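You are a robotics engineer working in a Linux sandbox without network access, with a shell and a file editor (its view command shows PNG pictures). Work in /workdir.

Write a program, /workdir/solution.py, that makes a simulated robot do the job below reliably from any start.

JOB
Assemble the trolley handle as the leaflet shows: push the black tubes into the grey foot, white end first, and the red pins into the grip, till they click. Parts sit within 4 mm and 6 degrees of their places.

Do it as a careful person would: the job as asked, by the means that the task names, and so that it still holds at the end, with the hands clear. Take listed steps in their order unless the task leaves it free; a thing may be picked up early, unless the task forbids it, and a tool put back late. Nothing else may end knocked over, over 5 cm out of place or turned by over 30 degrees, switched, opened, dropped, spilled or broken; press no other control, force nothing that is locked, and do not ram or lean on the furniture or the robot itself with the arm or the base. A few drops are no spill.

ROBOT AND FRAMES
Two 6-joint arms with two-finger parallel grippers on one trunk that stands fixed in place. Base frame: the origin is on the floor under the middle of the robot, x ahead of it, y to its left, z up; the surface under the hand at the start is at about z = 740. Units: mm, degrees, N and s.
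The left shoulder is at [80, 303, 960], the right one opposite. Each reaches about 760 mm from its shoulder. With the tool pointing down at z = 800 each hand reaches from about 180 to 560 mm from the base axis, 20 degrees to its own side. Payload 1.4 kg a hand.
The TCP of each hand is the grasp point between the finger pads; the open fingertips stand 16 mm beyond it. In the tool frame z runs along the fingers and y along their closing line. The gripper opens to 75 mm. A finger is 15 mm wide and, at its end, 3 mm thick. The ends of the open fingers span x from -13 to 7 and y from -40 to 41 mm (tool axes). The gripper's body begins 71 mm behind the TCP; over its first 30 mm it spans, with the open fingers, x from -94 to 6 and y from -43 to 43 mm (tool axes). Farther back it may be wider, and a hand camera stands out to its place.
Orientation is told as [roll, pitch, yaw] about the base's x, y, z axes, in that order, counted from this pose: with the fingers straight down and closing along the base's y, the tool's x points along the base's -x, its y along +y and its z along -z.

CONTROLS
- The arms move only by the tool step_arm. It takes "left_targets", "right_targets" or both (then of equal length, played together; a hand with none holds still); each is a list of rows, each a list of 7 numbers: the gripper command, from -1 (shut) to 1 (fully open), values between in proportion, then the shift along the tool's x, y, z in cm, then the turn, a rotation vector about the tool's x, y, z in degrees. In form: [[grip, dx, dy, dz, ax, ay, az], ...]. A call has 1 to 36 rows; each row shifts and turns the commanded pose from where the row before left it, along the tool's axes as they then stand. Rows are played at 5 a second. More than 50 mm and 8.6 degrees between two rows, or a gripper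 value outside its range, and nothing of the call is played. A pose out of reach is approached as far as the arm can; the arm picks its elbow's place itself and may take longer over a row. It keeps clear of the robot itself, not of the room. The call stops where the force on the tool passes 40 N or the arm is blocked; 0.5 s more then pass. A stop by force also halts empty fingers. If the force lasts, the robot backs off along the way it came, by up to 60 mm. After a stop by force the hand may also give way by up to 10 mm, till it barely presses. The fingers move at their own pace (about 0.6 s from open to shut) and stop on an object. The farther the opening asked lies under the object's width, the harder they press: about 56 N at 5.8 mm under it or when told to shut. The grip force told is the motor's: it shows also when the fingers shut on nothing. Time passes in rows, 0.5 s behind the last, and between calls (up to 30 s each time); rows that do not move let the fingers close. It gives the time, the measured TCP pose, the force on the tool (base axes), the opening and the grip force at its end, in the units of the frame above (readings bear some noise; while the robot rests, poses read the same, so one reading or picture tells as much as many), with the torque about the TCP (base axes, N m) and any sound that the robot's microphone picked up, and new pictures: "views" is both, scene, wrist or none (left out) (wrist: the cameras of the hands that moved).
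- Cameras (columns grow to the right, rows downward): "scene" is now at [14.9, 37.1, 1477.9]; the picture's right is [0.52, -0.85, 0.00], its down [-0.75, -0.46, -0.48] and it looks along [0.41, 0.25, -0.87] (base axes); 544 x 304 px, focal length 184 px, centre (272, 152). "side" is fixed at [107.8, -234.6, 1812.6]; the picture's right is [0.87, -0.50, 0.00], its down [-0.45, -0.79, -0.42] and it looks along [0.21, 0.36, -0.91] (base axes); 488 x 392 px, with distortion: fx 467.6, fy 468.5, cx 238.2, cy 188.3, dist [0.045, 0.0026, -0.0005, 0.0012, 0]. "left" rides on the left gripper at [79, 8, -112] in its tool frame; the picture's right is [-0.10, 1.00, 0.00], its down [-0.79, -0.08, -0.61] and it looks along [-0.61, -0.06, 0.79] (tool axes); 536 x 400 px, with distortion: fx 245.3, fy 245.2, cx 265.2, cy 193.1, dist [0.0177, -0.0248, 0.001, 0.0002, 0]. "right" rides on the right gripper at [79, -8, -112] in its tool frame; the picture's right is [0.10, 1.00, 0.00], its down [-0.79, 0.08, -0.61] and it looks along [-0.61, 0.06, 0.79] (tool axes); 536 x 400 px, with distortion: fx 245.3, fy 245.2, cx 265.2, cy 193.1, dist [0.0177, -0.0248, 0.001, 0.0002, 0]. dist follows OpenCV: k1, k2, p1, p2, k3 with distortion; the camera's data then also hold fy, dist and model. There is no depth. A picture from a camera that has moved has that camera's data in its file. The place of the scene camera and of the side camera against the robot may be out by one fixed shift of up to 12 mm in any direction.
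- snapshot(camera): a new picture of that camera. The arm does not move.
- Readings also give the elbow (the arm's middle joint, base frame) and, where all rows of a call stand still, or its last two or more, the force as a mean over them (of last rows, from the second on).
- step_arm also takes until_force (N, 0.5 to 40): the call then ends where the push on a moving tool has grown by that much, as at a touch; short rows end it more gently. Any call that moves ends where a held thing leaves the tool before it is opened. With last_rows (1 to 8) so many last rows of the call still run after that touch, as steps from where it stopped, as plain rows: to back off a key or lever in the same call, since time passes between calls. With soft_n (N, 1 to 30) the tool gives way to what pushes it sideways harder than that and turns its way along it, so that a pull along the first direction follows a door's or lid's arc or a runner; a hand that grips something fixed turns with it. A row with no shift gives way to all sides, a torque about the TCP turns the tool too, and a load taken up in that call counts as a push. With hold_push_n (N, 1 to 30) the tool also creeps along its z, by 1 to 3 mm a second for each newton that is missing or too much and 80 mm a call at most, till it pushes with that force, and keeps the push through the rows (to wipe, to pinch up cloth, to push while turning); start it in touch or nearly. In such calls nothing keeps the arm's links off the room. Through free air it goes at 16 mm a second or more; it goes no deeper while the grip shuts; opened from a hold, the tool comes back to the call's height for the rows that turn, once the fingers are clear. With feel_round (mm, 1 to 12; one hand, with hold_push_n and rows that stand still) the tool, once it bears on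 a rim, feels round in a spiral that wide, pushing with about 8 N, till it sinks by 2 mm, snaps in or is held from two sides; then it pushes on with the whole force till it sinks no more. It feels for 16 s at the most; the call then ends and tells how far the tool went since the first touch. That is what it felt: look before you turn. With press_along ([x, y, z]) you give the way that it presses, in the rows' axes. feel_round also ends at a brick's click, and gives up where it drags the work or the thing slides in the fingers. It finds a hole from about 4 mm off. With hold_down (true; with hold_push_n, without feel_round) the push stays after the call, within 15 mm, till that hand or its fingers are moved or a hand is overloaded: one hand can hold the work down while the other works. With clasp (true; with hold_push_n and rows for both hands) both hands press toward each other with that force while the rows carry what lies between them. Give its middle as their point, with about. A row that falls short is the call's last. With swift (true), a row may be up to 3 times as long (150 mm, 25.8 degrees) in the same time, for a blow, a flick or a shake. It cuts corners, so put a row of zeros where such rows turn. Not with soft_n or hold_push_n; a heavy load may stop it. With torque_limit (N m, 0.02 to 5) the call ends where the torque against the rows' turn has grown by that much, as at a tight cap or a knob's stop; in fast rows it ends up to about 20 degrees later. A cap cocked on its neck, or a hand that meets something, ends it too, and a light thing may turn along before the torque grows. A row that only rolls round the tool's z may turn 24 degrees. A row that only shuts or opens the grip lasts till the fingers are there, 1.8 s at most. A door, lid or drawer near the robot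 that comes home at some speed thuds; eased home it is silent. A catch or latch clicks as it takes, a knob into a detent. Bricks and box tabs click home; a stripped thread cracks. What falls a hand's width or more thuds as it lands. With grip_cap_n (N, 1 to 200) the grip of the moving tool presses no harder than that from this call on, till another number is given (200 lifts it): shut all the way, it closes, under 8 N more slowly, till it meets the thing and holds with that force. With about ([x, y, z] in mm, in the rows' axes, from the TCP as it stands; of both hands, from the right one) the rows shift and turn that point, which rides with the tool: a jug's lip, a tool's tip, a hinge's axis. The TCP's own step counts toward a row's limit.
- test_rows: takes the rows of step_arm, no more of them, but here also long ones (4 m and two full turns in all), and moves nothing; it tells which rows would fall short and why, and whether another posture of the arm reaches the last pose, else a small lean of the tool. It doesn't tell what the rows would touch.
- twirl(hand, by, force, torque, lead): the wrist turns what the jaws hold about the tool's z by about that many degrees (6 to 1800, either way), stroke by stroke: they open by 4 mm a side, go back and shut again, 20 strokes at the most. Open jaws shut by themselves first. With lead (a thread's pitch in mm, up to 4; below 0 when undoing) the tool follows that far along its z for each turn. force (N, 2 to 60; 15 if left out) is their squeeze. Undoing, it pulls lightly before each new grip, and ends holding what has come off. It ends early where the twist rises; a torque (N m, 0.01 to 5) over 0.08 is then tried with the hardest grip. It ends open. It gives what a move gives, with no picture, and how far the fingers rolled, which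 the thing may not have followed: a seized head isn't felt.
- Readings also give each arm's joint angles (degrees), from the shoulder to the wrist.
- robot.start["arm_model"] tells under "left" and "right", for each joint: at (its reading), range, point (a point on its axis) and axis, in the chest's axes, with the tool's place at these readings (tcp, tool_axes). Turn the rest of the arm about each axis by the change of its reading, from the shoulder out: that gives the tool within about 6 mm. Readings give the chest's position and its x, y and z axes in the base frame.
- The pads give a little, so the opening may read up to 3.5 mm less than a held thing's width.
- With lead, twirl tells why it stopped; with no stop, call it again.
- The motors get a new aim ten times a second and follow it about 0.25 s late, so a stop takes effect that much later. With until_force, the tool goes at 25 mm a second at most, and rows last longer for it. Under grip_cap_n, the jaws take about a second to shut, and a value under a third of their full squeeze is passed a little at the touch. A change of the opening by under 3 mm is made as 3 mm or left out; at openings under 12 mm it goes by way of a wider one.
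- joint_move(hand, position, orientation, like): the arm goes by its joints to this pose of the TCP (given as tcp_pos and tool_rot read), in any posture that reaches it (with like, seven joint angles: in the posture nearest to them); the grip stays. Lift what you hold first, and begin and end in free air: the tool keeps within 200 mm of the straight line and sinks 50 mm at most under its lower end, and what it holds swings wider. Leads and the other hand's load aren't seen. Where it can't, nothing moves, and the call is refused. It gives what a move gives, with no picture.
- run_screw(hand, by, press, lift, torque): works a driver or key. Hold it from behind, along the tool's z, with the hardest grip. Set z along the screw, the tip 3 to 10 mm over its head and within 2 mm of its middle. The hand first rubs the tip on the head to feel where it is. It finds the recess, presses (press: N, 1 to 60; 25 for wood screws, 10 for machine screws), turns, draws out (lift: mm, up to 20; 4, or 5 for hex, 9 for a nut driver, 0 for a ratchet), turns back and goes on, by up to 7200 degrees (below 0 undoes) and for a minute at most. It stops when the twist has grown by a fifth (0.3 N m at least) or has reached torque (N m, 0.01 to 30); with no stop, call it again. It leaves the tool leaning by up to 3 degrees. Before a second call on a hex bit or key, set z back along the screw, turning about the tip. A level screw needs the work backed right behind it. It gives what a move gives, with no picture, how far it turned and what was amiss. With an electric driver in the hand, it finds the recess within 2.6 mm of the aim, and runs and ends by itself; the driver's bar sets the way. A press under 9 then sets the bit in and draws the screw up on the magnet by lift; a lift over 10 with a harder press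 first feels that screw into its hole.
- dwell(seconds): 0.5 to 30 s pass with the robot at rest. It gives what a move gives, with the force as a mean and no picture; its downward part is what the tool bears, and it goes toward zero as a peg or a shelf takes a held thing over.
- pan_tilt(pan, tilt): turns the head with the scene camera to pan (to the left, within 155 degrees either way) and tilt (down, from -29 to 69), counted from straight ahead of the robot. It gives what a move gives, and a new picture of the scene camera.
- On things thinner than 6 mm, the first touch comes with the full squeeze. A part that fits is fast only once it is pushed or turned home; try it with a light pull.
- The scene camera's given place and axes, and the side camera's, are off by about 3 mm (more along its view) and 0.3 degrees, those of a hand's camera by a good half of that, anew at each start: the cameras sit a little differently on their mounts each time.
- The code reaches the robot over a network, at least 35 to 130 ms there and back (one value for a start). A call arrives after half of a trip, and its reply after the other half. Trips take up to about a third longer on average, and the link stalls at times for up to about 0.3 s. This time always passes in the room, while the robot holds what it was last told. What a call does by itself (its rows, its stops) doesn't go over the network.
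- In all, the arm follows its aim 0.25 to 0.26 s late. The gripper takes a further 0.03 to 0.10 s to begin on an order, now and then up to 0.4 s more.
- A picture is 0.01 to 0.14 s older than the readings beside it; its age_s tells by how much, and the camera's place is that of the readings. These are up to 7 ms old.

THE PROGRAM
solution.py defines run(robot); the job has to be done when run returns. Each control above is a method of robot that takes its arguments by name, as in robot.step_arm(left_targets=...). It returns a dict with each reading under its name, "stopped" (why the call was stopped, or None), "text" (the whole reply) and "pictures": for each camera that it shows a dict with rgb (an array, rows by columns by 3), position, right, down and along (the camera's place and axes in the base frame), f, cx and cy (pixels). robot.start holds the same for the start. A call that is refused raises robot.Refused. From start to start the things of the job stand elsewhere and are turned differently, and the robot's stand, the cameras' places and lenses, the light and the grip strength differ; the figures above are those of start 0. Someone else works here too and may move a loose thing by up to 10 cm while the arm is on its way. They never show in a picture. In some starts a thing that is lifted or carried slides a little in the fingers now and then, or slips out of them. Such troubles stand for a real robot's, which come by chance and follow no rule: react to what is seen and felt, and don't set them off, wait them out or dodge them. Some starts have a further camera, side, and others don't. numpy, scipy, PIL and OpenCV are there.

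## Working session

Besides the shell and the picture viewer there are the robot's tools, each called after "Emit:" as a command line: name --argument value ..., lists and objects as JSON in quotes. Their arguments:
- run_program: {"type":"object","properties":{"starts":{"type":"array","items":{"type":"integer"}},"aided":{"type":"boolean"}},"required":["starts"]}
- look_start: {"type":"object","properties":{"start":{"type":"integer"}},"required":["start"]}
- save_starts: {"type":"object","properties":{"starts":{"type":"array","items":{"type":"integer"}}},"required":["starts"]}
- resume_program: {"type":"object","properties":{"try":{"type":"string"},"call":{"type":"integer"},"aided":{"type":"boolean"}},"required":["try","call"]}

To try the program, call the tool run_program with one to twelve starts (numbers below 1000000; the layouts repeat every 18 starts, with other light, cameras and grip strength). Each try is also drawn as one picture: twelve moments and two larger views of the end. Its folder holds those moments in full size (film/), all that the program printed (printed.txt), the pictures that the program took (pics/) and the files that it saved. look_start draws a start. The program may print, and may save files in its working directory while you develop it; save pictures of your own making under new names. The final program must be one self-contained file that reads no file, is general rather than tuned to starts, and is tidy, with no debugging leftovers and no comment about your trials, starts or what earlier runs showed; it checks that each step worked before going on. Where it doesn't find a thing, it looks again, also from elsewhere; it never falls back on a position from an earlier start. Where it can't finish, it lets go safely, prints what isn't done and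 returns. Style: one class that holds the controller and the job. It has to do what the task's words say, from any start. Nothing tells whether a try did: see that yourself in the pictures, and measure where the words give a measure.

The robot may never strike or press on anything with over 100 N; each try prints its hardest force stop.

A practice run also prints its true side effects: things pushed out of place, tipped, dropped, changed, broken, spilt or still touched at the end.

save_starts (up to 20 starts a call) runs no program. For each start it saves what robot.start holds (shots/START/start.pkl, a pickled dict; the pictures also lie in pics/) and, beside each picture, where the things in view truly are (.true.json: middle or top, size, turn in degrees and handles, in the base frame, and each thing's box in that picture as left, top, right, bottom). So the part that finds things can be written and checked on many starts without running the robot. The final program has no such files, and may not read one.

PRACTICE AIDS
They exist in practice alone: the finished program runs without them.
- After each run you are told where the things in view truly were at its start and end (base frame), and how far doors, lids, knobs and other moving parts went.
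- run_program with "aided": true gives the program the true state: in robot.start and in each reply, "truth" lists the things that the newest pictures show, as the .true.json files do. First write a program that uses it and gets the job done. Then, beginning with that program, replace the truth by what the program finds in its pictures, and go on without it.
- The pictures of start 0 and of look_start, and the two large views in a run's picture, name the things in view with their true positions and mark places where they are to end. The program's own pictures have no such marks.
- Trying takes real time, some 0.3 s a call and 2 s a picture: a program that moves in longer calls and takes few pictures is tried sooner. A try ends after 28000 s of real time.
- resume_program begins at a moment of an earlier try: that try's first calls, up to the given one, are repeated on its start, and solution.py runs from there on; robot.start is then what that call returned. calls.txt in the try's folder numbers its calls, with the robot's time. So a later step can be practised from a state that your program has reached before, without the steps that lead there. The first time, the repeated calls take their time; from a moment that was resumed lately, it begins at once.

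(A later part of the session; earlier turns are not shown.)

```bash
cd /workdir && cat src/e_see.py
```

```text
    # ---- seeing

    def robot_solids(self, own=None):
        """The robot and tall fixtures as (solids, pose, margin); the arm that carries the camera is not in its view."""
        solids = [(faces_of([BASE_PLATE] + [solid for solid in self.fixtures or [] if own and np.ptp(solid[:, 2]) > 200]), np.eye(4), 10.0)]
        for hand in HANDS:
            arm = self.frames[hand]
            solids.append((faces_of(finger_solids(arm.width) + PALM), self.pose(hand), 1.5 if hand == own else 3.0))
            if hand != own:
                solids.append((faces_of(arm_solids(hand, arm.true_q)), self.pose(hand + ' base') @ inv(arm_base(hand)), 5.0))
        return solids

    def prepare(self, camera_name):
        view = make_view(self.reply['pictures'][camera_name])
        view.hand = camera_name if camera_name in HANDS else None
        view.robot, view.clock = self.robot_solids(view.hand), self.reply['clock']
        back = inv(self.camera(view))
        view.covered = np.zeros(view.rgb.shape[:2], np.uint8)
        for body, T, _ in view.robot:
            paint(view, body.solids, back @ T, view.covered)
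        patch = prism(outline_of(cv2.findNonZero(self.table)), 0) if self.table.any() else block((280, 560), (-300, 200), [TABLE])
        read_colours(view, (paint(view, [patch], back) > 0) & (view.covered == 0))
        self.views[camera_name] = view
        return view

    def camera(self, view):
        return self.pose(view.hand + ' eye') if view.hand else view.pose

    def painted(self, view, names):
        canvas, back = view.covered.copy(), inv(self.camera(view))
        for name in names:
            paint(view, self.frames[name].shape.bulk.solids, back @ self.pose(name), canvas)
        return canvas

    def in_the_way(self, view, but=()):
        back = inv(self.camera(view))
        things = [(self.frames[name].shape.bulk, self.pose(name), 0.7) for name in self.known() if name not in but]
        return [(body, back @ T, margin) for body, T, margin in view.robot + things]

    def align_camera(self, view, names):
        """Lay several things on the picture as one, where each alone could be taken for its neighbour."""
        eye, clouds = view.hand + ' eye', []
        anchor = min(names, key=lambda name: np.linalg.norm(self.pose(name, eye)[:3, 3]))
        T = self.pose(anchor, eye)
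        for name in names:
            edges = visible_edges(view, self.frames[name].shape, self.pose(name, eye), self.in_the_way(view, [name]))
            if edges is not None:
                clouds.append((apply(self.pose(name, anchor), edges.point), edges.normal, edges.border, edges.length))
        if not clouds:
            return
        edges = NS(**dict(zip(('point', 'normal', 'border', 'length'), map(np.concatenate, zip(*clouds)))))
        across = np.einsum('nk,nkj->nj', edges.normal, pixel_rates(view, T, edges.point))
        spread = self.spread(anchor, eye) + 0.01 * np.eye(6)
        if edges.length.sum() > 150 and np.einsum('ni,ij,nj->n', across, spread, across).mean() > 9:
            twist = search_pose(view, self.shapes['foot'], T, edges, 1.5 * spread)
            information = across.T @ (across * edges.length[:, None]) / edges.length.sum() / 3
            self.fuse(self.rates(anchor, eye), information, information @ twist)

    def fit(self, view, name, T=None, doubt=np.zeros(6)):
        eye = view.hand + ' eye'
        spread = 2 * self.spread(name, eye) + np.diag(np.square([0.1, 0.1, 0.1, 0.03, 0.03, 0.03]) + np.square(doubt))
        clutter = grown(self.painted(view, [other for other in self.known() if other != name]), 2)
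        return fit_pose(view, self.frames[name].shape, self.pose(name, eye) if T is None else T, spread, self.in_the_way(view, [name]), clutter)

    def measure(self, view, name):
        """Fit one thing to a hand's picture and take the result in. Tells whether it agreed, or None where too little shows."""
        thing, fit = self.frames[name], self.fit(view, name)
        if fit is None or fit.seen < (25 if thing.shape.colour == 'red' else 70):
            return None
        if fit.agreement < 0.6 or self.loose(name) and (fit.agreement < 0.8 or fit.ends < max(0.25, 1 - fit.support)):
            thing.missed = view.clock
            return False
        floor = np.diag(np.square([0.2, 0.2, 0.2, 0.1, 0.2, 0.1]))
        soften = np.linalg.inv(4 * np.eye(6) + fit.information @ floor)
        self.fuse(self.rates(name, view.hand + ' eye'), soften @ fit.information, soften @ fit.pull)
        thing.seen = view.clock
        if thing.parent is None:
            self.check_facing(view, name, fit)
        return True

    def check_facing(self, view, name, fit):
        """Weigh whether a nearly symmetric part lies as thought or turned end for end."""
        thing = self.frames[name]
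        T = self.pose(name, view.hand + ' eye') if view.hand else inv(view.pose) @ self.pose(name)
        if kind_of(name) == 'outer':
            for end in (1, -1):
                pixels = project(view, apply(T, block([0], end * np.arange(96, 128.0), [8.5])))
                shown = lookup((view.covered == 0).astype(np.float32), pixels) > 0.9
                white = (shown & (lookup(view.light, pixels) > 0.12) & (lookup(view.warmth, pixels) > 0.5)).any()
                thing.facing += end * (1.5 if white else -0.8 * shown.all()) * (2 if view.hand else 1)
        elif not self.loose(name):
            thing.facing = 2 * self.pose(name)[:3, 1] @ self.site[:3, 1]
        elif kind_of(name) in ('foot', 'bezel') and fit and fit.length > 350 and thing.facing < 6:
            rival = self.fit(view, name, T @ turn('z', 180), [1, 2, 0, 0, 0, 0.5])
            thing.facing += (fit.support - rival.support) * fit.length / 30 if rival else 0
        if thing.facing < -1:
            self.lay(name, self.pose(name) @ turn('z', 180), 6, 2)
            thing.facing = -thing.facing
        thing.facing = min(thing.facing, 6)

    def study(self, hand, first=()):
        """Take in all that the newest picture of a hand shows."""
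        view = self.prepare(hand)
        eye = hand + ' eye'
        near = sorted((np.linalg.norm(self.pose(name, eye)[:3, 3]), name) for name in self.known())
        near = [name for distance, name in near if distance < 520 and name not in first]
        groups = {}
        for name in list(first) + near:
            if kind_of(name) != 'pin':
                groups.setdefault(None if self.loose(name) else self.root(name), []).append(name)
        for names in groups.values():
            if len(names) > 1:
                self.align_camera(view, names)
        for name in sorted(list(first) + near, key=lambda name: kind_of(name) == 'pin'):
            if self.measure(view, name) is False and self.frames[name].parent is None:
                self.refind(view, name)
        return view

    def usable(self, view, names):
        """The pixels in which the named things are to be sought: on the table, and not explained by anything else."""
        back = inv(self.camera(view))
        off_table = paint(view, [prism(outline_of(cv2.findNonZero(self.table)), 0)], back) == 0
        others = [name for name in self.known() if self.root(name) not in names and self.frames[name].seen >= self.frames[name].missed]
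        return grown(off_table | self.painted(view, others), 4 if view.hand else 1) == 0

    def refind(self, view, name):
        """Seek a thing anywhere in a hand's picture; keep its old pose unless the new one is borne out."""
        thing = self.frames[name]
        before = thing.T, self.P.copy(), thing.facing
        for score, T in find_shape(view, self.camera(view), thing.shape, self.usable(view, [name]))[:2]:
            if score < 0.5:
                break
            if thing.T is not None and len(thing.shape.boxes) == 1 and T[:3, 1] @ thing.T[:3, 1] < 0:
                T = T @ turn('z', 180)
            self.lay(name, T, 4, 10 if thing.shape.colour == 'red' else 2)
            thing.facing = 0.0
            if self.measure(view, name):
                return True
            thing.T, self.P, thing.facing = before[0], before[1].copy(), before[2]
        return False

    def note_mat(self, view):
        """Add what a picture shows of the mat to the known extent of the table."""
        bare = (view.mat > 0.8) & (np.abs(view.warmth) < 0.3) & (view.covered == 0)
        bare = top_view(view, self.camera(view), cv2.erode(bare.astype(np.uint8), np.ones((3, 3))), 0) > 0.9
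        if view.hand:
            bare &= np.linalg.norm(GRID - self.camera(view)[:2, 3], axis=2) < 350
        bare = cv2.morphologyEx(bare.astype(np.uint8), cv2.MORPH_OPEN, np.ones((7, 7)))
        _, labels, stats, _ = cv2.connectedComponentsWithStats(grown(self.mat | bare, 10))
        self.mat = (self.mat | bare) & (labels == 1 + stats[1:, cv2.CC_STAT_AREA].argmax())
        self.table = cv2.fillConvexPoly(np.zeros_like(self.mat), cv2.convexHull(cv2.findNonZero(self.mat)), 1)
        self.note_walls()

    def read_scene(self, names):
        """Set the named things where the head's picture shows them."""
        view = self.prepare('scene')
        self.note_mat(view)
        usable, found = self.usable(view, names), []
        for kind in {kind_of(name) for name in names}:
            least = 0.2 if kind == 'pin' else 0.52
            found += [(score, kind, T) for score, T in find_shape(view, view.pose, self.shapes[kind], usable) if score > least]
        taken, names = np.zeros_like(self.table), list(names)
        for _, kind, T in sorted(found, key=lambda item: -item[0]):
            area = footprint(self.shapes[kind], T, np.zeros_like(taken))
            name = next((name for name in names if kind_of(name) == kind), None)
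            if name and (area & taken).sum() < 0.2 * area.sum():
                names.remove(name)
                taken |= area
                self.lay(name, T, 6, 12 if kind == 'pin' else 2)
                self.frames[name].facing, self.frames[name].seen, self.frames[name].missed = 0.0, -1.0, -1.0
                self.check_facing(view, name, None)
        if self.fixtures is None:
            self.note_fixtures(view)

    def note_fixtures(self, view):
        """Whatever else stands on the table, as upright prisms round what it hides of the mat."""
        self.surveyed = top_view(view, view.pose, grown(view.covered, 3) == 0, 0) > 0.9
        strange = top_view(view, view.pose, (view.mat < 0.3) & (grown(self.painted(view, self.known()), 3) == 0), 0) > 0.9
        strange = cv2.morphologyEx(strange & cv2.erode(self.table, np.ones((5, 5))), cv2.MORPH_OPEN, np.ones((13, 13)))
        self.fixtures = [prism(outline_of(blob), 270 if cv2.contourArea(blob) * CELL ** 2 > 25000 else 70)
                         for blob in cv2.findContours(strange, cv2.RETR_EXTERNAL, cv2.CHAIN_APPROX_SIMPLE)[0]]

    def note_walls(self):
        """The bench stands in a corner: walls rise behind its far and left edges, and furniture adjoins its right one."""
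        middle, size, yaw = cv2.minAreaRect(outline_of(cv2.findNonZero(self.table)).astype(np.float32))
        yaw += 90 * (size[0] > size[1])
        bench = flat(*middle, TABLE, yaw + 180 * (turn('z', yaw)[:2, 0] @ middle < 0))
        depth, width = min(size) / 2, max(size) / 2
        self.walls = [apply(bench, block(*box)) for box in (((depth, depth + 200), (-1500, 1500), (0, 800)),
                                                            ((-1500, 1500), (width, width + 200), (0, 800)),
                                                            ((-depth, depth), (-width - 200, -width), (0, 100)))]
```

```bash
cd /workdir && cat src/f_move.py
```

```text
    # ---- moving

    def true_joints(self, hand, T):
        return inverse(hand, arm_base(hand) @ inv(self.pose(hand + ' base')) @ T)

    def joints_for(self, hand, T, push):
        """The joint readings that put a hand truly at T, how far beyond them the soft joints must be told to go for a push, and their friction."""
        arm, q = self.frames[hand], self.true_joints(hand, T)
        frames = joint_frames(hand, q)
        offset, give, play = arm.errors.reshape(3, 6)
        if arm.burden is not None:
            push = push + wrench(T, apply(T, arm.burden), (0, 0, WEIGHT))
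        torque = push @ jacobian(hand, frames) / 1000
        load = own_weight(hand, frames) - torque
        error = offset + give * load + play * np.exp(-np.linalg.norm(q - arm.true_q) / 20)
        return q - error, torque / JOINT_SPRING - DROOP_BY_LOAD * load, friction(load)

    def row(self, hand, A, B):
        return [self.grip[hand], *np.round(to_twist(inv(A) @ B) / ROW_UNITS, 2).tolist()]

    def send(self, paths):
        """Play paths of commanded joint angles, one for each hand that moves."""
        rows, last = {hand: [] for hand in paths}, dict(self.command)
        for i in range(max(map(len, paths.values()))):
            ends = {hand: (inverse(hand, last[hand]), path[min(i, len(path) - 1)]) for hand, path in paths.items()}
            steps = np.array([to_twist(inv(last[hand]) @ forward(hand, goal)) for hand, (_, goal) in ends.items()])
            count = int((np.linalg.norm(steps.reshape(-1, 2, 3), axis=2) / (46, 8)).max()) + 1
            for hand, (start, goal) in ends.items():
                for share in np.arange(1, count + 1) / count:
                    rows[hand].append(self.row(hand, last[hand], forward(hand, start + share * (goal - start))))
                    last[hand] = last[hand] @ from_twist(rows[hand][-1][1:] * ROW_UNITS)
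        total = len(next(iter(rows.values())))
        for batch in np.array_split(np.arange(total), (total + 35) // 36):
            self.step({hand: [rows[hand][i] for i in batch] for hand in paths})

    def call(self, control, **arguments):
        try:
            return getattr(self.robot, control)(**arguments)
        except self.robot.Refused as why:
            raise Trouble(why) from None

    def step(self, rows, views='none'):
        reply = self.call('step_arm', **{hand + '_targets': rows[hand] for hand in rows}, views=views)
        self.snapped |= 'snap' in reply['text']
        why = reply['stopped'] or ('out of reach' in reply['text'] and 'out of reach')
        for hand in rows:
            for row in rows[hand]:
                self.command[hand] = self.command[hand] @ from_twist(row[1:] * ROW_UNITS)
            if np.linalg.norm(to_twist(inv(self.command[hand]) @ read_pose(reply, hand))[3:]) > 7 + np.linalg.norm(reply[hand + '_ft_force']) / 2:
                why = why or 'the %s arm did not follow' % hand
        for hand in HANDS if reply['stopped'] else rows if why else ():
            arm, self.command[hand] = self.frames[hand], read_pose(reply, hand)
            arm.aim, arm.heading, arm.bias, arm.adrift = inverse(hand, self.command[hand]), np.zeros(6), np.zeros(6), True
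        self.take(reply)
        if why:
            raise Trouble(why)

    def set_command(self, hand):
        """After a stop the commanded pose is known only roughly; a joint move on the spot sets it anew."""
        here = self.reply
        self.frames[hand].adrift = False
        reply = self.call('joint_move', hand=hand, position=here[hand + '_tcp_pos'], orientation=here[hand + '_tool_rot'], like=here[hand + '_joint angles'])
        self.command[hand] = read_pose(here, hand)
        self.take(reply)

    def commands(self, hand, poses, pushes=None):
        """The joint commands that lead a hand through true poses, ahead of the joints' friction, and the state that they leave it in."""
        arm, path = self.frames[hand], []
        aim, heading, bias = arm.q, arm.heading, arm.bias
        for T, push in zip(poses, np.zeros((len(poses), 6)) if pushes is None else pushes):
            goal, lead, drag = self.joints_for(hand, T, push)
            aim, heading, bias = goal, np.clip(heading + (goal - aim) / 0.15, -1, 1), bias * np.exp(-np.linalg.norm(goal - aim) / 80)
            path.append(np.clip(goal + lead + bias + heading * drag, JOINT_LOW - (3, 3, 0, 3, 3, 3), JOINT_HIGH + 3))
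        return path, (aim, heading, bias)

    def follow(self, ways, pushes=None):
        """Lead hands through true poses; pushes lists the wrench to exert at each pose."""
        paths = {}
        for hand, poses in ways.items():
            arm = self.frames[hand]
            paths[hand], (arm.aim, arm.heading, arm.bias) = self.commands(hand, poses, (pushes or {}).get(hand))
        self.send(paths)

    def settle(self, hand, T, point=(0, 0, 10), tolerance=1.3):
        """Correct in free air till a point that rides with the tool is where it would be with the tool at T."""
        arm = self.frames[hand]
        for _ in range(4):
            if np.linalg.norm(apply(self.pose(hand), point) - apply(T, point)) < tolerance:
                break
            short = arm.aim - arm.q
            arm.bias = np.clip(arm.bias + short * np.where(short * arm.heading > 0, 0.7, 0.3), -MOST_BIAS, MOST_BIAS)
            self.follow({hand: [T, T]})

    def move(self, hand, T, pace=10.0):
        self.follow({hand: glide(hand, self.pose(hand), T, pace) + [T]})

    def set_jaws(self, hand, width):
        self.grip[hand] = float(np.clip(width / 37.5 - 1, -1, 1))
        self.step({hand: [[self.grip[hand]] + [0.0] * 6] * 2})

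    def look(self, hand, first=()):
        self.step({hand: [[self.grip[hand]] + [0.0] * 6]}, views='wrist')
        return self.study(hand, first)

    # ---- keeping clear

    def load_of(self, hand):
        return [name for name in self.known() if self.holder(name) == hand]

    def surroundings(self, hand=None, but=()):
        """All that an arm has to keep clear of; without a hand, the other arm is taken to be out of the way."""
        things = [apply(self.pose(name), solid) for name in self.known() if name not in but for solid in self.frames[name].shape.bulk.solids]
        rest = [BASE_PLATE] + self.walls + (self.fixtures or [])
        if hand:
            other = self.frames[OTHER[hand]]
            rest += [apply(self.pose(OTHER[hand]), solid) for solid in finger_solids(other.width) + PALM]
            rest += [apply(self.pose(OTHER[hand] + ' base') @ inv(arm_base(OTHER[hand])), solid) for solid in arm_solids(OTHER[hand], other.true_q)]
        return faces_of(things + rest, [0] * len(things) + [6] * len(rest))

    def spare(self, hand, T):
        q = self.true_joints(hand, T)
        return np.minimum(spare_of(q - self.frames[hand].errors[:6] - JOINT_GIVE * (0, 8, 5, 0, 0, 0)), q[..., 2] - JOINT_LOW[2])

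    def fingers(self, T, width):
        return apply(T, self.finger_skin + np.sign(self.finger_skin) * (0, width / 2, 0))

    def room(self, hand, T, width, world, cargo=np.zeros((0, 3))):
        """The least clearance of a hand at T and of the points that it carries; negative where it would touch."""
        frames = joint_frames(hand, self.true_joints(hand, T))
        base = T @ inv(frames[-1])
        body = np.vstack([apply(base @ frames[k], points) for k, points in self.arm_skin])
        near = np.vstack([self.fingers(T, width), apply(T, cargo)])
        return min(distance_to(world, near).min(), distance_to(world, body).min() - 3, body[:, 2].min() - TABLE - 4)

    def allowed(self, hand, poses):
        """Whether the robot would lead a hand through these poses without stopping short of its own body."""
        path = self.commands(hand, poses)[0][::-(len(poses) // 35 + 1)][::-1]
        way = [self.command[hand]] + [forward(hand, q) for q in path]
        return 'short' not in self.call('test_rows', **{hand + '_targets': [self.row(hand, A, B) for A, B in zip(way, way[1:])]})['text']

    def routes(self, hand, start, T):
        """Stops that might lead a hand from one pose to another: plain ways at rising heights, then ways that turn the tool elsewhere."""
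        ends, ready = [shift(max(NEAR_BODY - P[0, 3], 0)) @ drawn_in(hand, P) for P in (start, T)], ready_pose(hand, 0)
        plain = [[start, T], ends, [start, *ends, T], [start, ends[0], ready, ends[1], T], [ends[0], ready, ends[1]]]
        line = glide(hand, start, T)
        wide = [[start, shift(*(x, y * SIDE[hand], 0) - P[:3, 3]) @ P, T] for P in (T, line[len(line) // 2], start) for x in (300, 380) for y in (300, 150, 450)]
        for lift, via in [*product((0, 30, 70, 140, 220), plain), *product((40, 100), wide)]:
            top = min(start[2, 3], T[2, 3]) + lift
            yield [start] + [shift(0, 0, max(top - P[2, 3], 0)) @ P for P in via] + [T]

    def way_to(self, hand, T):
        """Legs of tool poses that lead to T over whatever lies between, or none."""
        load, start = self.load_of(hand), self.pose(hand)
        cargo = np.vstack([np.zeros((0, 3))] + [apply(self.pose(name, hand), self.frames[name].shape.skin) for name in load])
        world, width = self.surroundings(hand, load), self.frames[hand].width
        room = min(self.room(hand, end, width, world, cargo) for end in (start, T)) - 1
        spare = min(0, *(self.spare(hand, end) for end in (start, T))) - 1
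        for margin, stops in product(sorted({min(room, 11), min(room, 4)}, reverse=True), self.routes(hand, start, T)):
            legs = [glide(hand, A, B) for A, B in zip(stops, stops[1:]) if np.abs(A - B).max() > 1e-3] or [[T]]
            poses = sum(legs, [])
            if (self.spare(hand, np.array(poses)).min() > spare and all(self.room(hand, P, width, world, cargo) > margin for P in poses)
                    and self.allowed(hand, poses)):
                return [poses] if len(poses) < 34 else legs
        return []

    def travel(self, hand, T, way=None):
        way = way or self.way_to(hand, T)
        if not way:
            raise Trouble('no free way for the %s hand' % hand)
        for leg in way:
            self.follow({hand: leg + [leg[-1]]})

    def park(self, hand):
        if np.linalg.norm(self.pose(hand)[:3, 3] - PARKED[hand][:3]) > 50:
            self.travel(hand, pointing(*PARKED[hand]))

    def make_way(self, hand):
        if not self.load_of(OTHER[hand]):
            self.park(OTHER[hand])
```

```bash
cd /workdir && cat src/g_plan.py
```

```text
    # ---- finding things

    def overview(self, names):
        """Look over the whole table with the head, the free hands out of the way."""
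        for hand in HANDS:
            if not self.load_of(hand):
                self.park(hand)
        self.take(self.call('pan_tilt', pan=0, tilt=58))
        self.read_scene(names)

    def peek(self, hand, point, yaw=0.0, distance=230.0, first=(), lean=0.0, margin=20.0):
        """Bring a hand's camera over a point and study the picture."""
        world, plate, eye = self.surroundings(hand), faces_of([BASE_PLATE]), self.pose(hand + ' eye', hand)[:3, 3]
        angles = sorted(product(range(-135, 136, 15), (0, -20, 20, 40, 55)), key=lambda v: abs(v[0] - yaw) + 2 * abs(v[1] - lean))
        poses = (pointing(*point, swing, tilt) @ shift(*-eye - distance * np.array([-0.36, 0, 0.93])) for swing, tilt in angles)
        poses = (T for T in poses if T[2, 3] > TABLE + 60 and not ray_hits(plate, apply(T, eye), point[None], 1, 20)[0])
        free = (T for T in poses if self.spare(hand, T) > 8 and self.room(hand, T, self.frames[hand].width, world) > margin)
        for T in islice(free, 5):
            way = self.way_to(hand, T)
            if way:
                self.travel(hand, T, way)
                view = self.look(hand, first)
                if any(self.frames[name].seen == view.clock for name in self.known()):
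                    self.note_mat(view)
                return view
        return None

    def nearer_hand(self, point):
        free = [hand for hand in HANDS if not self.load_of(hand)]
        hand = max(free, key=lambda hand: SIDE[hand] * (point[1] - 100))
        self.make_way(hand)
        if self.frames[hand].width > 5:
            self.set_jaws(hand, 0)
        return hand

    def doubtful(self, names=THINGS):
        return [name for name in names if self.frames[name].seen <= self.frames[name].missed and self.frames[name].parent is None]

    def survey(self):
        """Find all things, and learn both arms' errors from several views of them."""
        self.overview(THINGS)
        for number, name in enumerate(sorted(self.known(), key=lambda name: (self.pose(name)[1, 3] < 100, THINGS.index(name)))):
            point = self.pose(name)[:3, 3]
            hand = self.nearer_hand(point)
            self.peek(hand, point, (0, 50, -50, -85)[number % 4] * SIDE[hand], 300 if kind_of(name) != 'pin' and number % 4 == 0 else 230)
        self.search(self.doubtful())

    def search(self, names):
        """Seek lost things: where they were, from the head, and then all over the table. What shows up aside gets a closer look."""
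        spots = [self.pose(name)[:3, 3] for name in names if self.frames[name].T is not None]
        spots += [None] + [np.array([x, y, TABLE]) for x in (195, 385, 575) for y in (450, 270, 90, -90, -270, -450)]
        while spots and self.doubtful(names):
            spot, lost = spots.pop(0), self.doubtful(names)
            if spot is None:
                for name in lost:
                    self.put(name, None, None, np.zeros(6))
                self.overview(lost)
                spots = [self.pose(name)[:3, 3] for name in lost if self.frames[name].T is not None] + spots
                continue
            view = self.peek(self.nearer_hand(spot), spot, distance=280)
            for name in self.doubtful(names) if view else []:
                if self.refind(view, name):
                    body = self.frames[name].shape.bulk
                    self.fixtures = [solid for solid in self.fixtures if distance_to(body, apply(inv(self.pose(name)), [solid.mean(0)]))[0] > 35]
            for point in [self.pose(name)[:3, 3] for name in lost if name not in self.doubtful(names)]:
                if np.linalg.norm(point - spot) > 60:
                    self.peek(self.nearer_hand(point), point, distance=280)
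        lost = [name for name in self.doubtful(names) if name in PARTS]
        if lost:
            raise Trouble('cannot find ' + ', '.join(lost))

    # ---- taking and laying down

    def holds(self, name, places=None, tilts=(0, 15, -15, 30, -30, 40), sides=(0, 180), leans=(0,)):
        """Ways to hold a part. G is the TCP in its frame once gripped; the hand, which may lean, comes by way of `over` and `near` to `at`."""
        shape, found = self.frames[name].shape, []
        for (x, y, yaw, width), tilt, side in product(places or PLACES[kind_of(name)], tilts, sides):
            reach = shape.rest * (0.93 if shape.colour == 'red' else 2 / 3) - 5.5 * abs(np.sin(np.radians(tilt)))
            G = pointing(x, y, 0, yaw + side, tilt) @ shift(0, 0, reach / np.cos(np.radians(tilt)) - 15.5)
            if min(distance_to(shape.bulk, self.fingers(G @ shift(error), width + 2)).min() for error in (-4, 4)) > 0:
                for lean in leans:
                    askew = shift(0, 0, abs(lean) / 6) @ turn('y', lean)
                    near, over = shift(0, 0, 2 * shape.rest + 4), shift(2 * lean, 0, HOVER - 1.2 * abs(lean))
                    found.append(NS(G=G, at=askew @ G, near=askew @ near @ G, over=askew @ over @ G, width=width, across=int(yaw == 0),
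                                    cost=np.hypot(x, y) / 25 + 4 * (abs(x) == SOCKET and yaw == 0) + abs(tilt) / 10 + (tilt < 0) + abs(lean) + 6 * (shape.colour == 'red' and yaw == 0)))
        return found

    def mishaps(self, T):
        """How often the present step has failed with the tool about here."""
        return sum(np.abs(to_twist(inv(P) @ T)).max() < 12 for P in self.failed_grasps)

    def rate(self, hand, hold, T, world):
        """What speaks against holding a part that lies at T in this way, and how far the jaws may open there."""
        poses = T @ np.array([hold.at, hold.near, hold.over])
        spare = self.spare(hand, poses).min()
        mishaps = self.mishaps(poses[0])
        for gap in (11, 7, 4) if spare > 2 and mishaps < 2 else ():
            room = min(self.room(hand, P, hold.width + 2 * gap, world) for P in poses)
            if room > (6 if gap > 4 else 1.5):
                return (11 - gap) + max(8 - room, 0) + max(15 - spare, 0) / 2 + 7 * mishaps, hold.width + 2 * gap
        return np.inf, 0

    def clear_of_body(self, hand, hold, T):
        """Whether the robot lets a hand come down to a hold near its own trunk, with something to spare."""
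        over, ready = T @ hold.over, ready_pose(hand, TABLE + 120)
        if over[0, 3] > NEAR_BODY:
            return True
        self.make_way(hand)
        if abs(self.frames[hand].width - NARROW) > 4:
            self.set_jaws(hand, NARROW)
        down = [shift(-5) @ T @ (A + share * (B - A)) for A, B in ((hold.over, hold.near), (hold.near, hold.at)) for share in (0, 0.33, 0.67, 1)]
        return self.allowed(hand, glide(hand, self.pose(hand), ready, 90) + glide(hand, ready, shift(NEAR_BODY - over[0, 3]) @ over, 90) + down)

    def ranked(self, hand, holds, T, world):
        """The holds that will do for a part at T, the best first."""
        queue, holds = [], sorted(holds, key=lambda hold: -hold.cost)
        while queue or holds:
            if holds and (not queue or holds[-1].cost < queue[0].total):
                hold = holds.pop()
                cost, opening = self.rate(hand, hold, T, world)
                if opening:
                    insort(queue, NS(**{**vars(hold), 'total': hold.cost + cost, 'opening': opening}), key=lambda hold: hold.total)
            else:
                yield queue.pop(0)

    def best_hold(self, hand, holds, T, world):
        return next((hold for hold in islice(self.ranked(hand, holds, T, world), 12) if self.clear_of_body(hand, hold, T)), None)

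    def change(self, name, before):
        """The farthest that any point of a thing has gone since it was thought to be at a pose."""
        points = self.frames[name].shape.skin
        return np.linalg.norm(apply(self.pose(name), points) - apply(before, points), axis=1).max()

    def grasp(self, hand, name, holds):
        """Close a hand on a part in the best of some ways, looking before each step. A way that fails is shunned."""
        for _ in range(4):
            before = self.pose(name)
            hold = self.best_hold(hand, holds, before, self.surroundings(hand, [name]))
            if hold is None:
                break
            try:
                if self.come_over(hand, name, hold):
                    return self.close_on(hand, name, hold)
            except Trouble:
                self.failed_grasps.append(before @ hold.at)
                raise
        raise Trouble('no way to take the %s' % name)

    def come_over(self, hand, name, hold):
        """Open a hand over a part, and tell whether the hold still suits it as it is seen from there."""
        before = self.pose(name)
        if (before @ hold.over)[0, 3] > NEAR_BODY:
            self.grip[hand] = 1.0
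        self.travel(hand, before @ hold.over)
        if self.look(hand, self.members(name)).clock > self.frames[name].seen:
            raise Trouble('the %s is not where it was' % name)
        return self.change(name, before) < 10 and self.rate(hand, hold, self.pose(name), self.surroundings(hand, [name]))[1] > 0

    def close_on(self, hand, name, hold):
        thing = self.frames[name]
        self.grip[hand] = hold.opening / 37.5 - 1
        T = self.pose(name) @ hold.near
        self.move(hand, T)
        self.settle(hand, T, tolerance=2)
        before = self.pose(name)
        if self.look(hand, self.members(name)).clock > thing.seen or self.change(name, before) > 8:
            raise Trouble('the %s has moved' % name)
        T = self.pose(name) @ hold.at
        self.move(hand, T, 6)
        self.settle(hand, T, tolerance=1.6)
        if self.reply[hand + '_ft_force'][2] > 7:
            self.move(hand, shift(0, 0, 1) @ self.pose(hand))
        self.frames[hand].hold = hold
        self.set_jaws(hand, 0)
        if not -4.5 < self.frames[hand].width - hold.width < 4:
            thing.missed = self.reply['clock']
            raise Trouble('the jaws did not close on the %s' % name)
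        thing.T = thing.T @ hold.at @ inv(hold.G)
        self.attach(name, hand)
        sigma = np.full(6, FREE)
        sigma[[hold.across, 4 - hold.across, 5]] = 0.3, 0.5, 0.3
        self.loosen(name, np.where(sigma < FREE, [2, 2, 0, 1, 1, 1.5], [0.5, 0.5, 0.5, 0.3, 0.3, 0.3]))
        self.constrain(name, hand, inv(hold.G), sigma)

    def lift(self, hand, name):
        arm = self.frames[hand]
        arm.burden = self.pose(name, hand)[:3, 3]
        self.move(hand, self.pose(hand) @ inv(arm.hold.at) @ (0.15 * arm.hold.at + 0.85 * arm.hold.over), 12)
        self.check_hold(hand, name)

    def check_hold(self, hand, name, insist=True):
        """See that a carried part is still between the fingers, and where."""
        for slack in (2.5, 7):
            if not self.gripped(hand):
                raise Trouble('the %s slipped out' % name)
            self.slacken(name, slack, slack)
            if self.look(hand, [name]).clock == self.frames[name].seen:
                return
        if insist:
            raise Trouble('the %s has shifted in the fingers' % name)

    def gripped(self, hand):
        return self.frames[hand].width > self.frames[hand].hold.width - 4.5

    def tool_for(self, hand, name, T):
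        """Where the tool has to be for the part that it holds to be at T."""
        return T @ inv(self.pose(name, hand))

    def release(self, hand):
        """Open a hand a little, leave what it held to the table, and go up."""
        arm = self.frames[hand]
        arm.burden = None
        self.follow({hand: [self.pose(hand)] * 3})
        if self.grip[hand] == -1 and arm.width > 3:
            self.set_jaws(hand, max(arm.width + 8, min(arm.hold.opening, arm.hold.width + 14)))
        for name in self.load_of(hand):
            if self.root(name) == name and self.frames[name].line is not None:
                self.leave_in_line(name)
            elif self.root(name) == name:
                self.attach(name, None)
                self.loosen(name, [1, 1, 3, 1.5, 1.5, 0.6])
                self.rest_on_table(name)
                if kind_of(name) == 'pin':
                    self.lay(name, self.pose(name), 4, 20)
        self.move(hand, shift(0, 0, HOVER) @ self.pose(hand))

    def leave_in_line(self, name):
        """An entered part rides with the foot, and only its depth is open."""
        x = self.frames[name].line
        gap = max(self.offset(name, x)[1], 0)
        T, play = inv(self.pose('foot')) @ self.seat(name, x, gap), dict(outer=0.8, inner=gap / 300).get(kind_of(name), 0)
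        sigma = [0.3 + play, 4 if kind_of(name) in ('inner', 'pin') else 1.5, 0.3 + play, 0.15 + play / 2, 0.3, 0.15 + play / 2]
        self.put(name, 'foot', T @ shift(0, 0, -2 * play) @ turn('x', play), sigma)

    def rest_on_table(self, name):
        """A thing lies flat; the foot tips forward onto its tubes' ends while neither a hand nor the bezel holds them up."""
        T, kinds = self.pose(name), [kind_of(member) for member in self.members(name)]
        sag = 1.15 * (kinds[-1] == 'outer' and name == 'foot' and not self.holder(name))
        T = flat(T[0, 3], T[1, 3], TABLE + self.frames[name].shape.rest + sag / 3, yaw_of(T)) @ turn('x', sag)
        self.constrain(name, None, T, [FREE, FREE, 0.15, 0.15, 0.2, FREE])

    def shift_part(self, hand, name, hold, T):
        """Carry a part to a place on the table."""
        self.make_way(hand)
        self.grasp(hand, name, [hold])
        self.lift(hand, name)
        self.lay_down(hand, name, T)

    def lay_down(self, hand, name, T):
        self.travel(hand, self.tool_for(hand, name, shift(0, 0, HOVER - 10) @ T))
        self.check_hold(hand, name, insist=False)
        self.move(hand, self.tool_for(hand, name, shift(0, 0, 6) @ T))
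        self.settle(hand, self.tool_for(hand, name, shift(0, 0, 6) @ T), tolerance=2)
        self.move(hand, self.tool_for(hand, name, shift(0, 0, -2) @ T), 3)
        self.release(hand)
        self.look(hand, [name])

    def let_go(self, hand):
        """Empty a hand without harm, whatever it was doing, and raise it."""
        arm = self.frames[hand]
        name = next((self.root(name) for name in self.load_of(hand)), None)
        if name and not self.gripped(hand) and self.frames[name].line is None:
            T = self.pose(name)
            self.attach(name, None)
            self.lay(name, T, 8, 6)
            self.frames[name].missed, arm.burden = self.reply['clock'], None
        elif name and arm.burden is not None:
            self.make_way(hand)
            T, world = self.pose(name), self.surroundings(hand, [name])
            spots = self.spots(name, flat(T[0, 3], T[1, 3], 0, yaw_of(T)), ())
            for spot in spots[self.spare(hand, spots @ arm.hold.G) > 5][:200]:
                if self.room(hand, spot @ arm.hold.G, arm.width + 14, world) > 4:
                    return self.lay_down(hand, name, spot)
        if self.pose(hand)[2, 3] < TABLE + 70:
            self.release(hand)

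    # ---- making room

    def open_ground(self, but, keep_out=()):
        """For each cell of the table, how far it is from the table's edge, from ground not yet seen and from anything on it."""
        free = self.table & (self.mat | self.surveyed)
        for solid in [*self.fixtures, *keep_out]:
            cv2.fillConvexPoly(free, cv2.convexHull(np.stack(cell_of(solid)[::-1], -1).astype(np.int32)), 0)
        for name in self.known():
            if name not in but:
                footprint(self.frames[name].shape, self.pose(name), free, value=0)
        return cv2.distanceTransform(free, cv2.DIST_L2, 5) * CELL

    def spots(self, name, near, keep_out):
        """Free places for a part on the table, by how little they differ from a wanted pose."""
        shape, ground = self.frames[name].shape, self.open_ground([name], keep_out)
        steps = np.array([(x, y) for x in range(-450, 451, 25) for y in range(-750, 751, 25)])
        middles, poses, costs = apply(near, np.c_[steps, np.zeros(len(steps))])[:, :2], [], []
        far = np.min([np.linalg.norm(middles - arm_base(hand)[:2, 3], axis=1) for hand in HANDS], 0)
        for swing in (0, 15, -15, 30, -30, 50, -50, 70, -70, 90, -90, 120, -120, 150, -150, 180):
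            T = flat(0, 0, TABLE + shape.rest, yaw_of(near) + swing)
            room = ground[cell_of(middles[:, None] + apply(T, shape.skin[shape.skin[:, 2] > 0])[:, :2])].min(1)
            for k in np.flatnonzero((room > 16) & (middles[:, 0] > 235)):
                poses.append(shift(*middles[k]) @ T)
                costs.append(np.hypot(*steps[k]) / 50 + abs(swing) / 12 + max(36 - room[k], 0) / 4 + max(far[k] - 470, 0) / 10)
        return np.array(poses).reshape(-1, 4, 4)[np.argsort(costs)]

    def relocate(self, name, spots, next_holds=()):
        """Move a part to the first of some spots that a free hand can serve and, if asked, the right hand can take it from."""
        world, now = self.surroundings(None, [name]), self.pose(name)
        holds = self.holds(name, leans=LEANS.get(kind_of(name), (0,)) if now[0, 3] < 270 else (0,))
        lies = [np.eye(4)] + [TIPPED] * (kind_of(name) == 'pin')
        if next_holds and len(spots):
            spots = spots[self.spare('right', spots[:, None] @ np.array([hold.over for hold in next_holds])).max(1) > 8]
        picks = []
        for hand in HANDS if len(spots) else ():
            within = [hold for hold in holds if not self.load_of(hand) and self.spare(hand, spots[::len(spots) // 1500 + 1] @ hold.G).max() > 5]
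            tried = (hold for hold in islice(self.ranked(hand, within, now, world), 150) if self.clear_of_body(hand, hold, now))
            picks += [(hold.total, hand, hold, self.spare(hand, spots @ hold.G) > 5) for hold in islice(tried, 24)]
        picks.sort(key=lambda pick: pick[0])
        options = sorted((total + 2 * np.log(1 + k), k, i) for i, (total, _, _, reached) in enumerate(picks) for k in np.flatnonzero(reached)[:60])
        for _, k, i in options[:400]:
            hand, hold = picks[i][1:3]
            upright = NS(at=hold.G, near=shift(0, 0, HOVER / 2) @ hold.G, over=shift(0, 0, HOVER) @ hold.G, width=hold.width)
            if self.rate(hand, upright, spots[k], world)[0] < 8 and self.clear_of_body(hand, upright, spots[k]):
                if not next_holds or all(self.best_hold('right', next_holds, spots[k] @ lie, world) for lie in lies):
                    self.shift_part(hand, name, hold, spots[k])
                    return True
        return False

    def drag(self, name):
        """Draw a part that no hand can take toward one of them, with the shut fingertips pressed on its top. Tells whether there was a way."""
        thing, T, world, ground = self.frames[name], self.pose(name), self.surroundings(None, [name]), self.open_ground([name])
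        body, tops, options = apply(T, thing.shape.skin), np.reshape([(x, y, thing.shape.rest) for x, y in TOPS[kind_of(name)]], (-1, 3)), []
        for hand, point, swing in product([hand for hand in HANDS if not self.load_of(hand)], apply(T, tops), (0, 25, -25, 50, -50)):
            toward = turn('z', swing)[:3, :2] @ (ready_pose(hand, 0)[:2, 3] - point[:2])
            toward /= np.linalg.norm(toward)
            lengths = takewhile(lambda length: distance_to(world, body + length * toward).min() > 4, range(20, 121, 20))
            length = max((length for length in lengths if ground[cell_of(body + length * toward)].min() > 6), default=0)
            if length > 20 and toward @ (point - T[:3, 3]) > -15:
                for yaw, tilt, roll in product(range(-180, 180, 30), (15, 25, 35, 45, 55), (0, 90, -90, 180)):
                    start = pointing(*point, yaw, tilt) @ turn('z', roll) @ shift(0, 0, -16)
                    poses = np.array([shift(0, 0, 25) @ start, start, shift(*length * toward) @ start])
                    spare, cramped = self.spare(hand, poses).min(), max(290 - apply(start, (-44, 0, -100))[0], 0)
                    if spare > 8:
                        options.append(((abs(swing) + tilt - length) / 5 + cramped / 2 + max(25 - spare, 0), hand, poses, length * toward))
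        options.sort(key=lambda option: option[0])
        free = (option for option in options if not self.mishaps(option[2][1]) and all(self.room(option[1], P, 0, world) > 8 for P in option[2]))
        for _, hand, (over, start, end), way in islice(free, 30):
            self.make_way(hand)
            self.set_jaws(hand, 0)
            route = self.way_to(hand, over)
            if route and self.allowed(hand, sum(route, []) + [shift(-4) @ start, end]):
                self.failed_grasps.append(start)
                self.travel(hand, over, route)
                self.look(hand, [name])
                error = min(apply(self.pose(name), tops) - apply(start, (0, 0, 16)), key=np.linalg.norm)
                if np.linalg.norm(error) > 20:
                    raise Trouble('the %s has moved' % name)
                start = shift(*error) @ start
                self.move(hand, shift(0, 0, 4) @ start, 5)
                self.settle(hand, shift(0, 0, 4) @ start, (0, 0, 16), 2)
                thing.missed = self.reply['clock']
                poses = [shift(*way * share) @ start for share in np.r_[0, 0, 0, np.linspace(0, 1, 16), 1, 1]]
                forces = np.r_[2, 4, np.full(17, 5), 2, 0]
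                self.follow({hand: poses}, {hand: [wrench(P, apply(P, (0, 0, 16)), (0, 0, -force)) for P, force in zip(poses, forces)]})
                self.move(hand, shift(0, 0, 30) @ self.pose(hand))
                thing.T, thing.missed = shift(*way / 2) @ thing.T, self.reply['clock']
                self.search([name])
                return True
        return False
```

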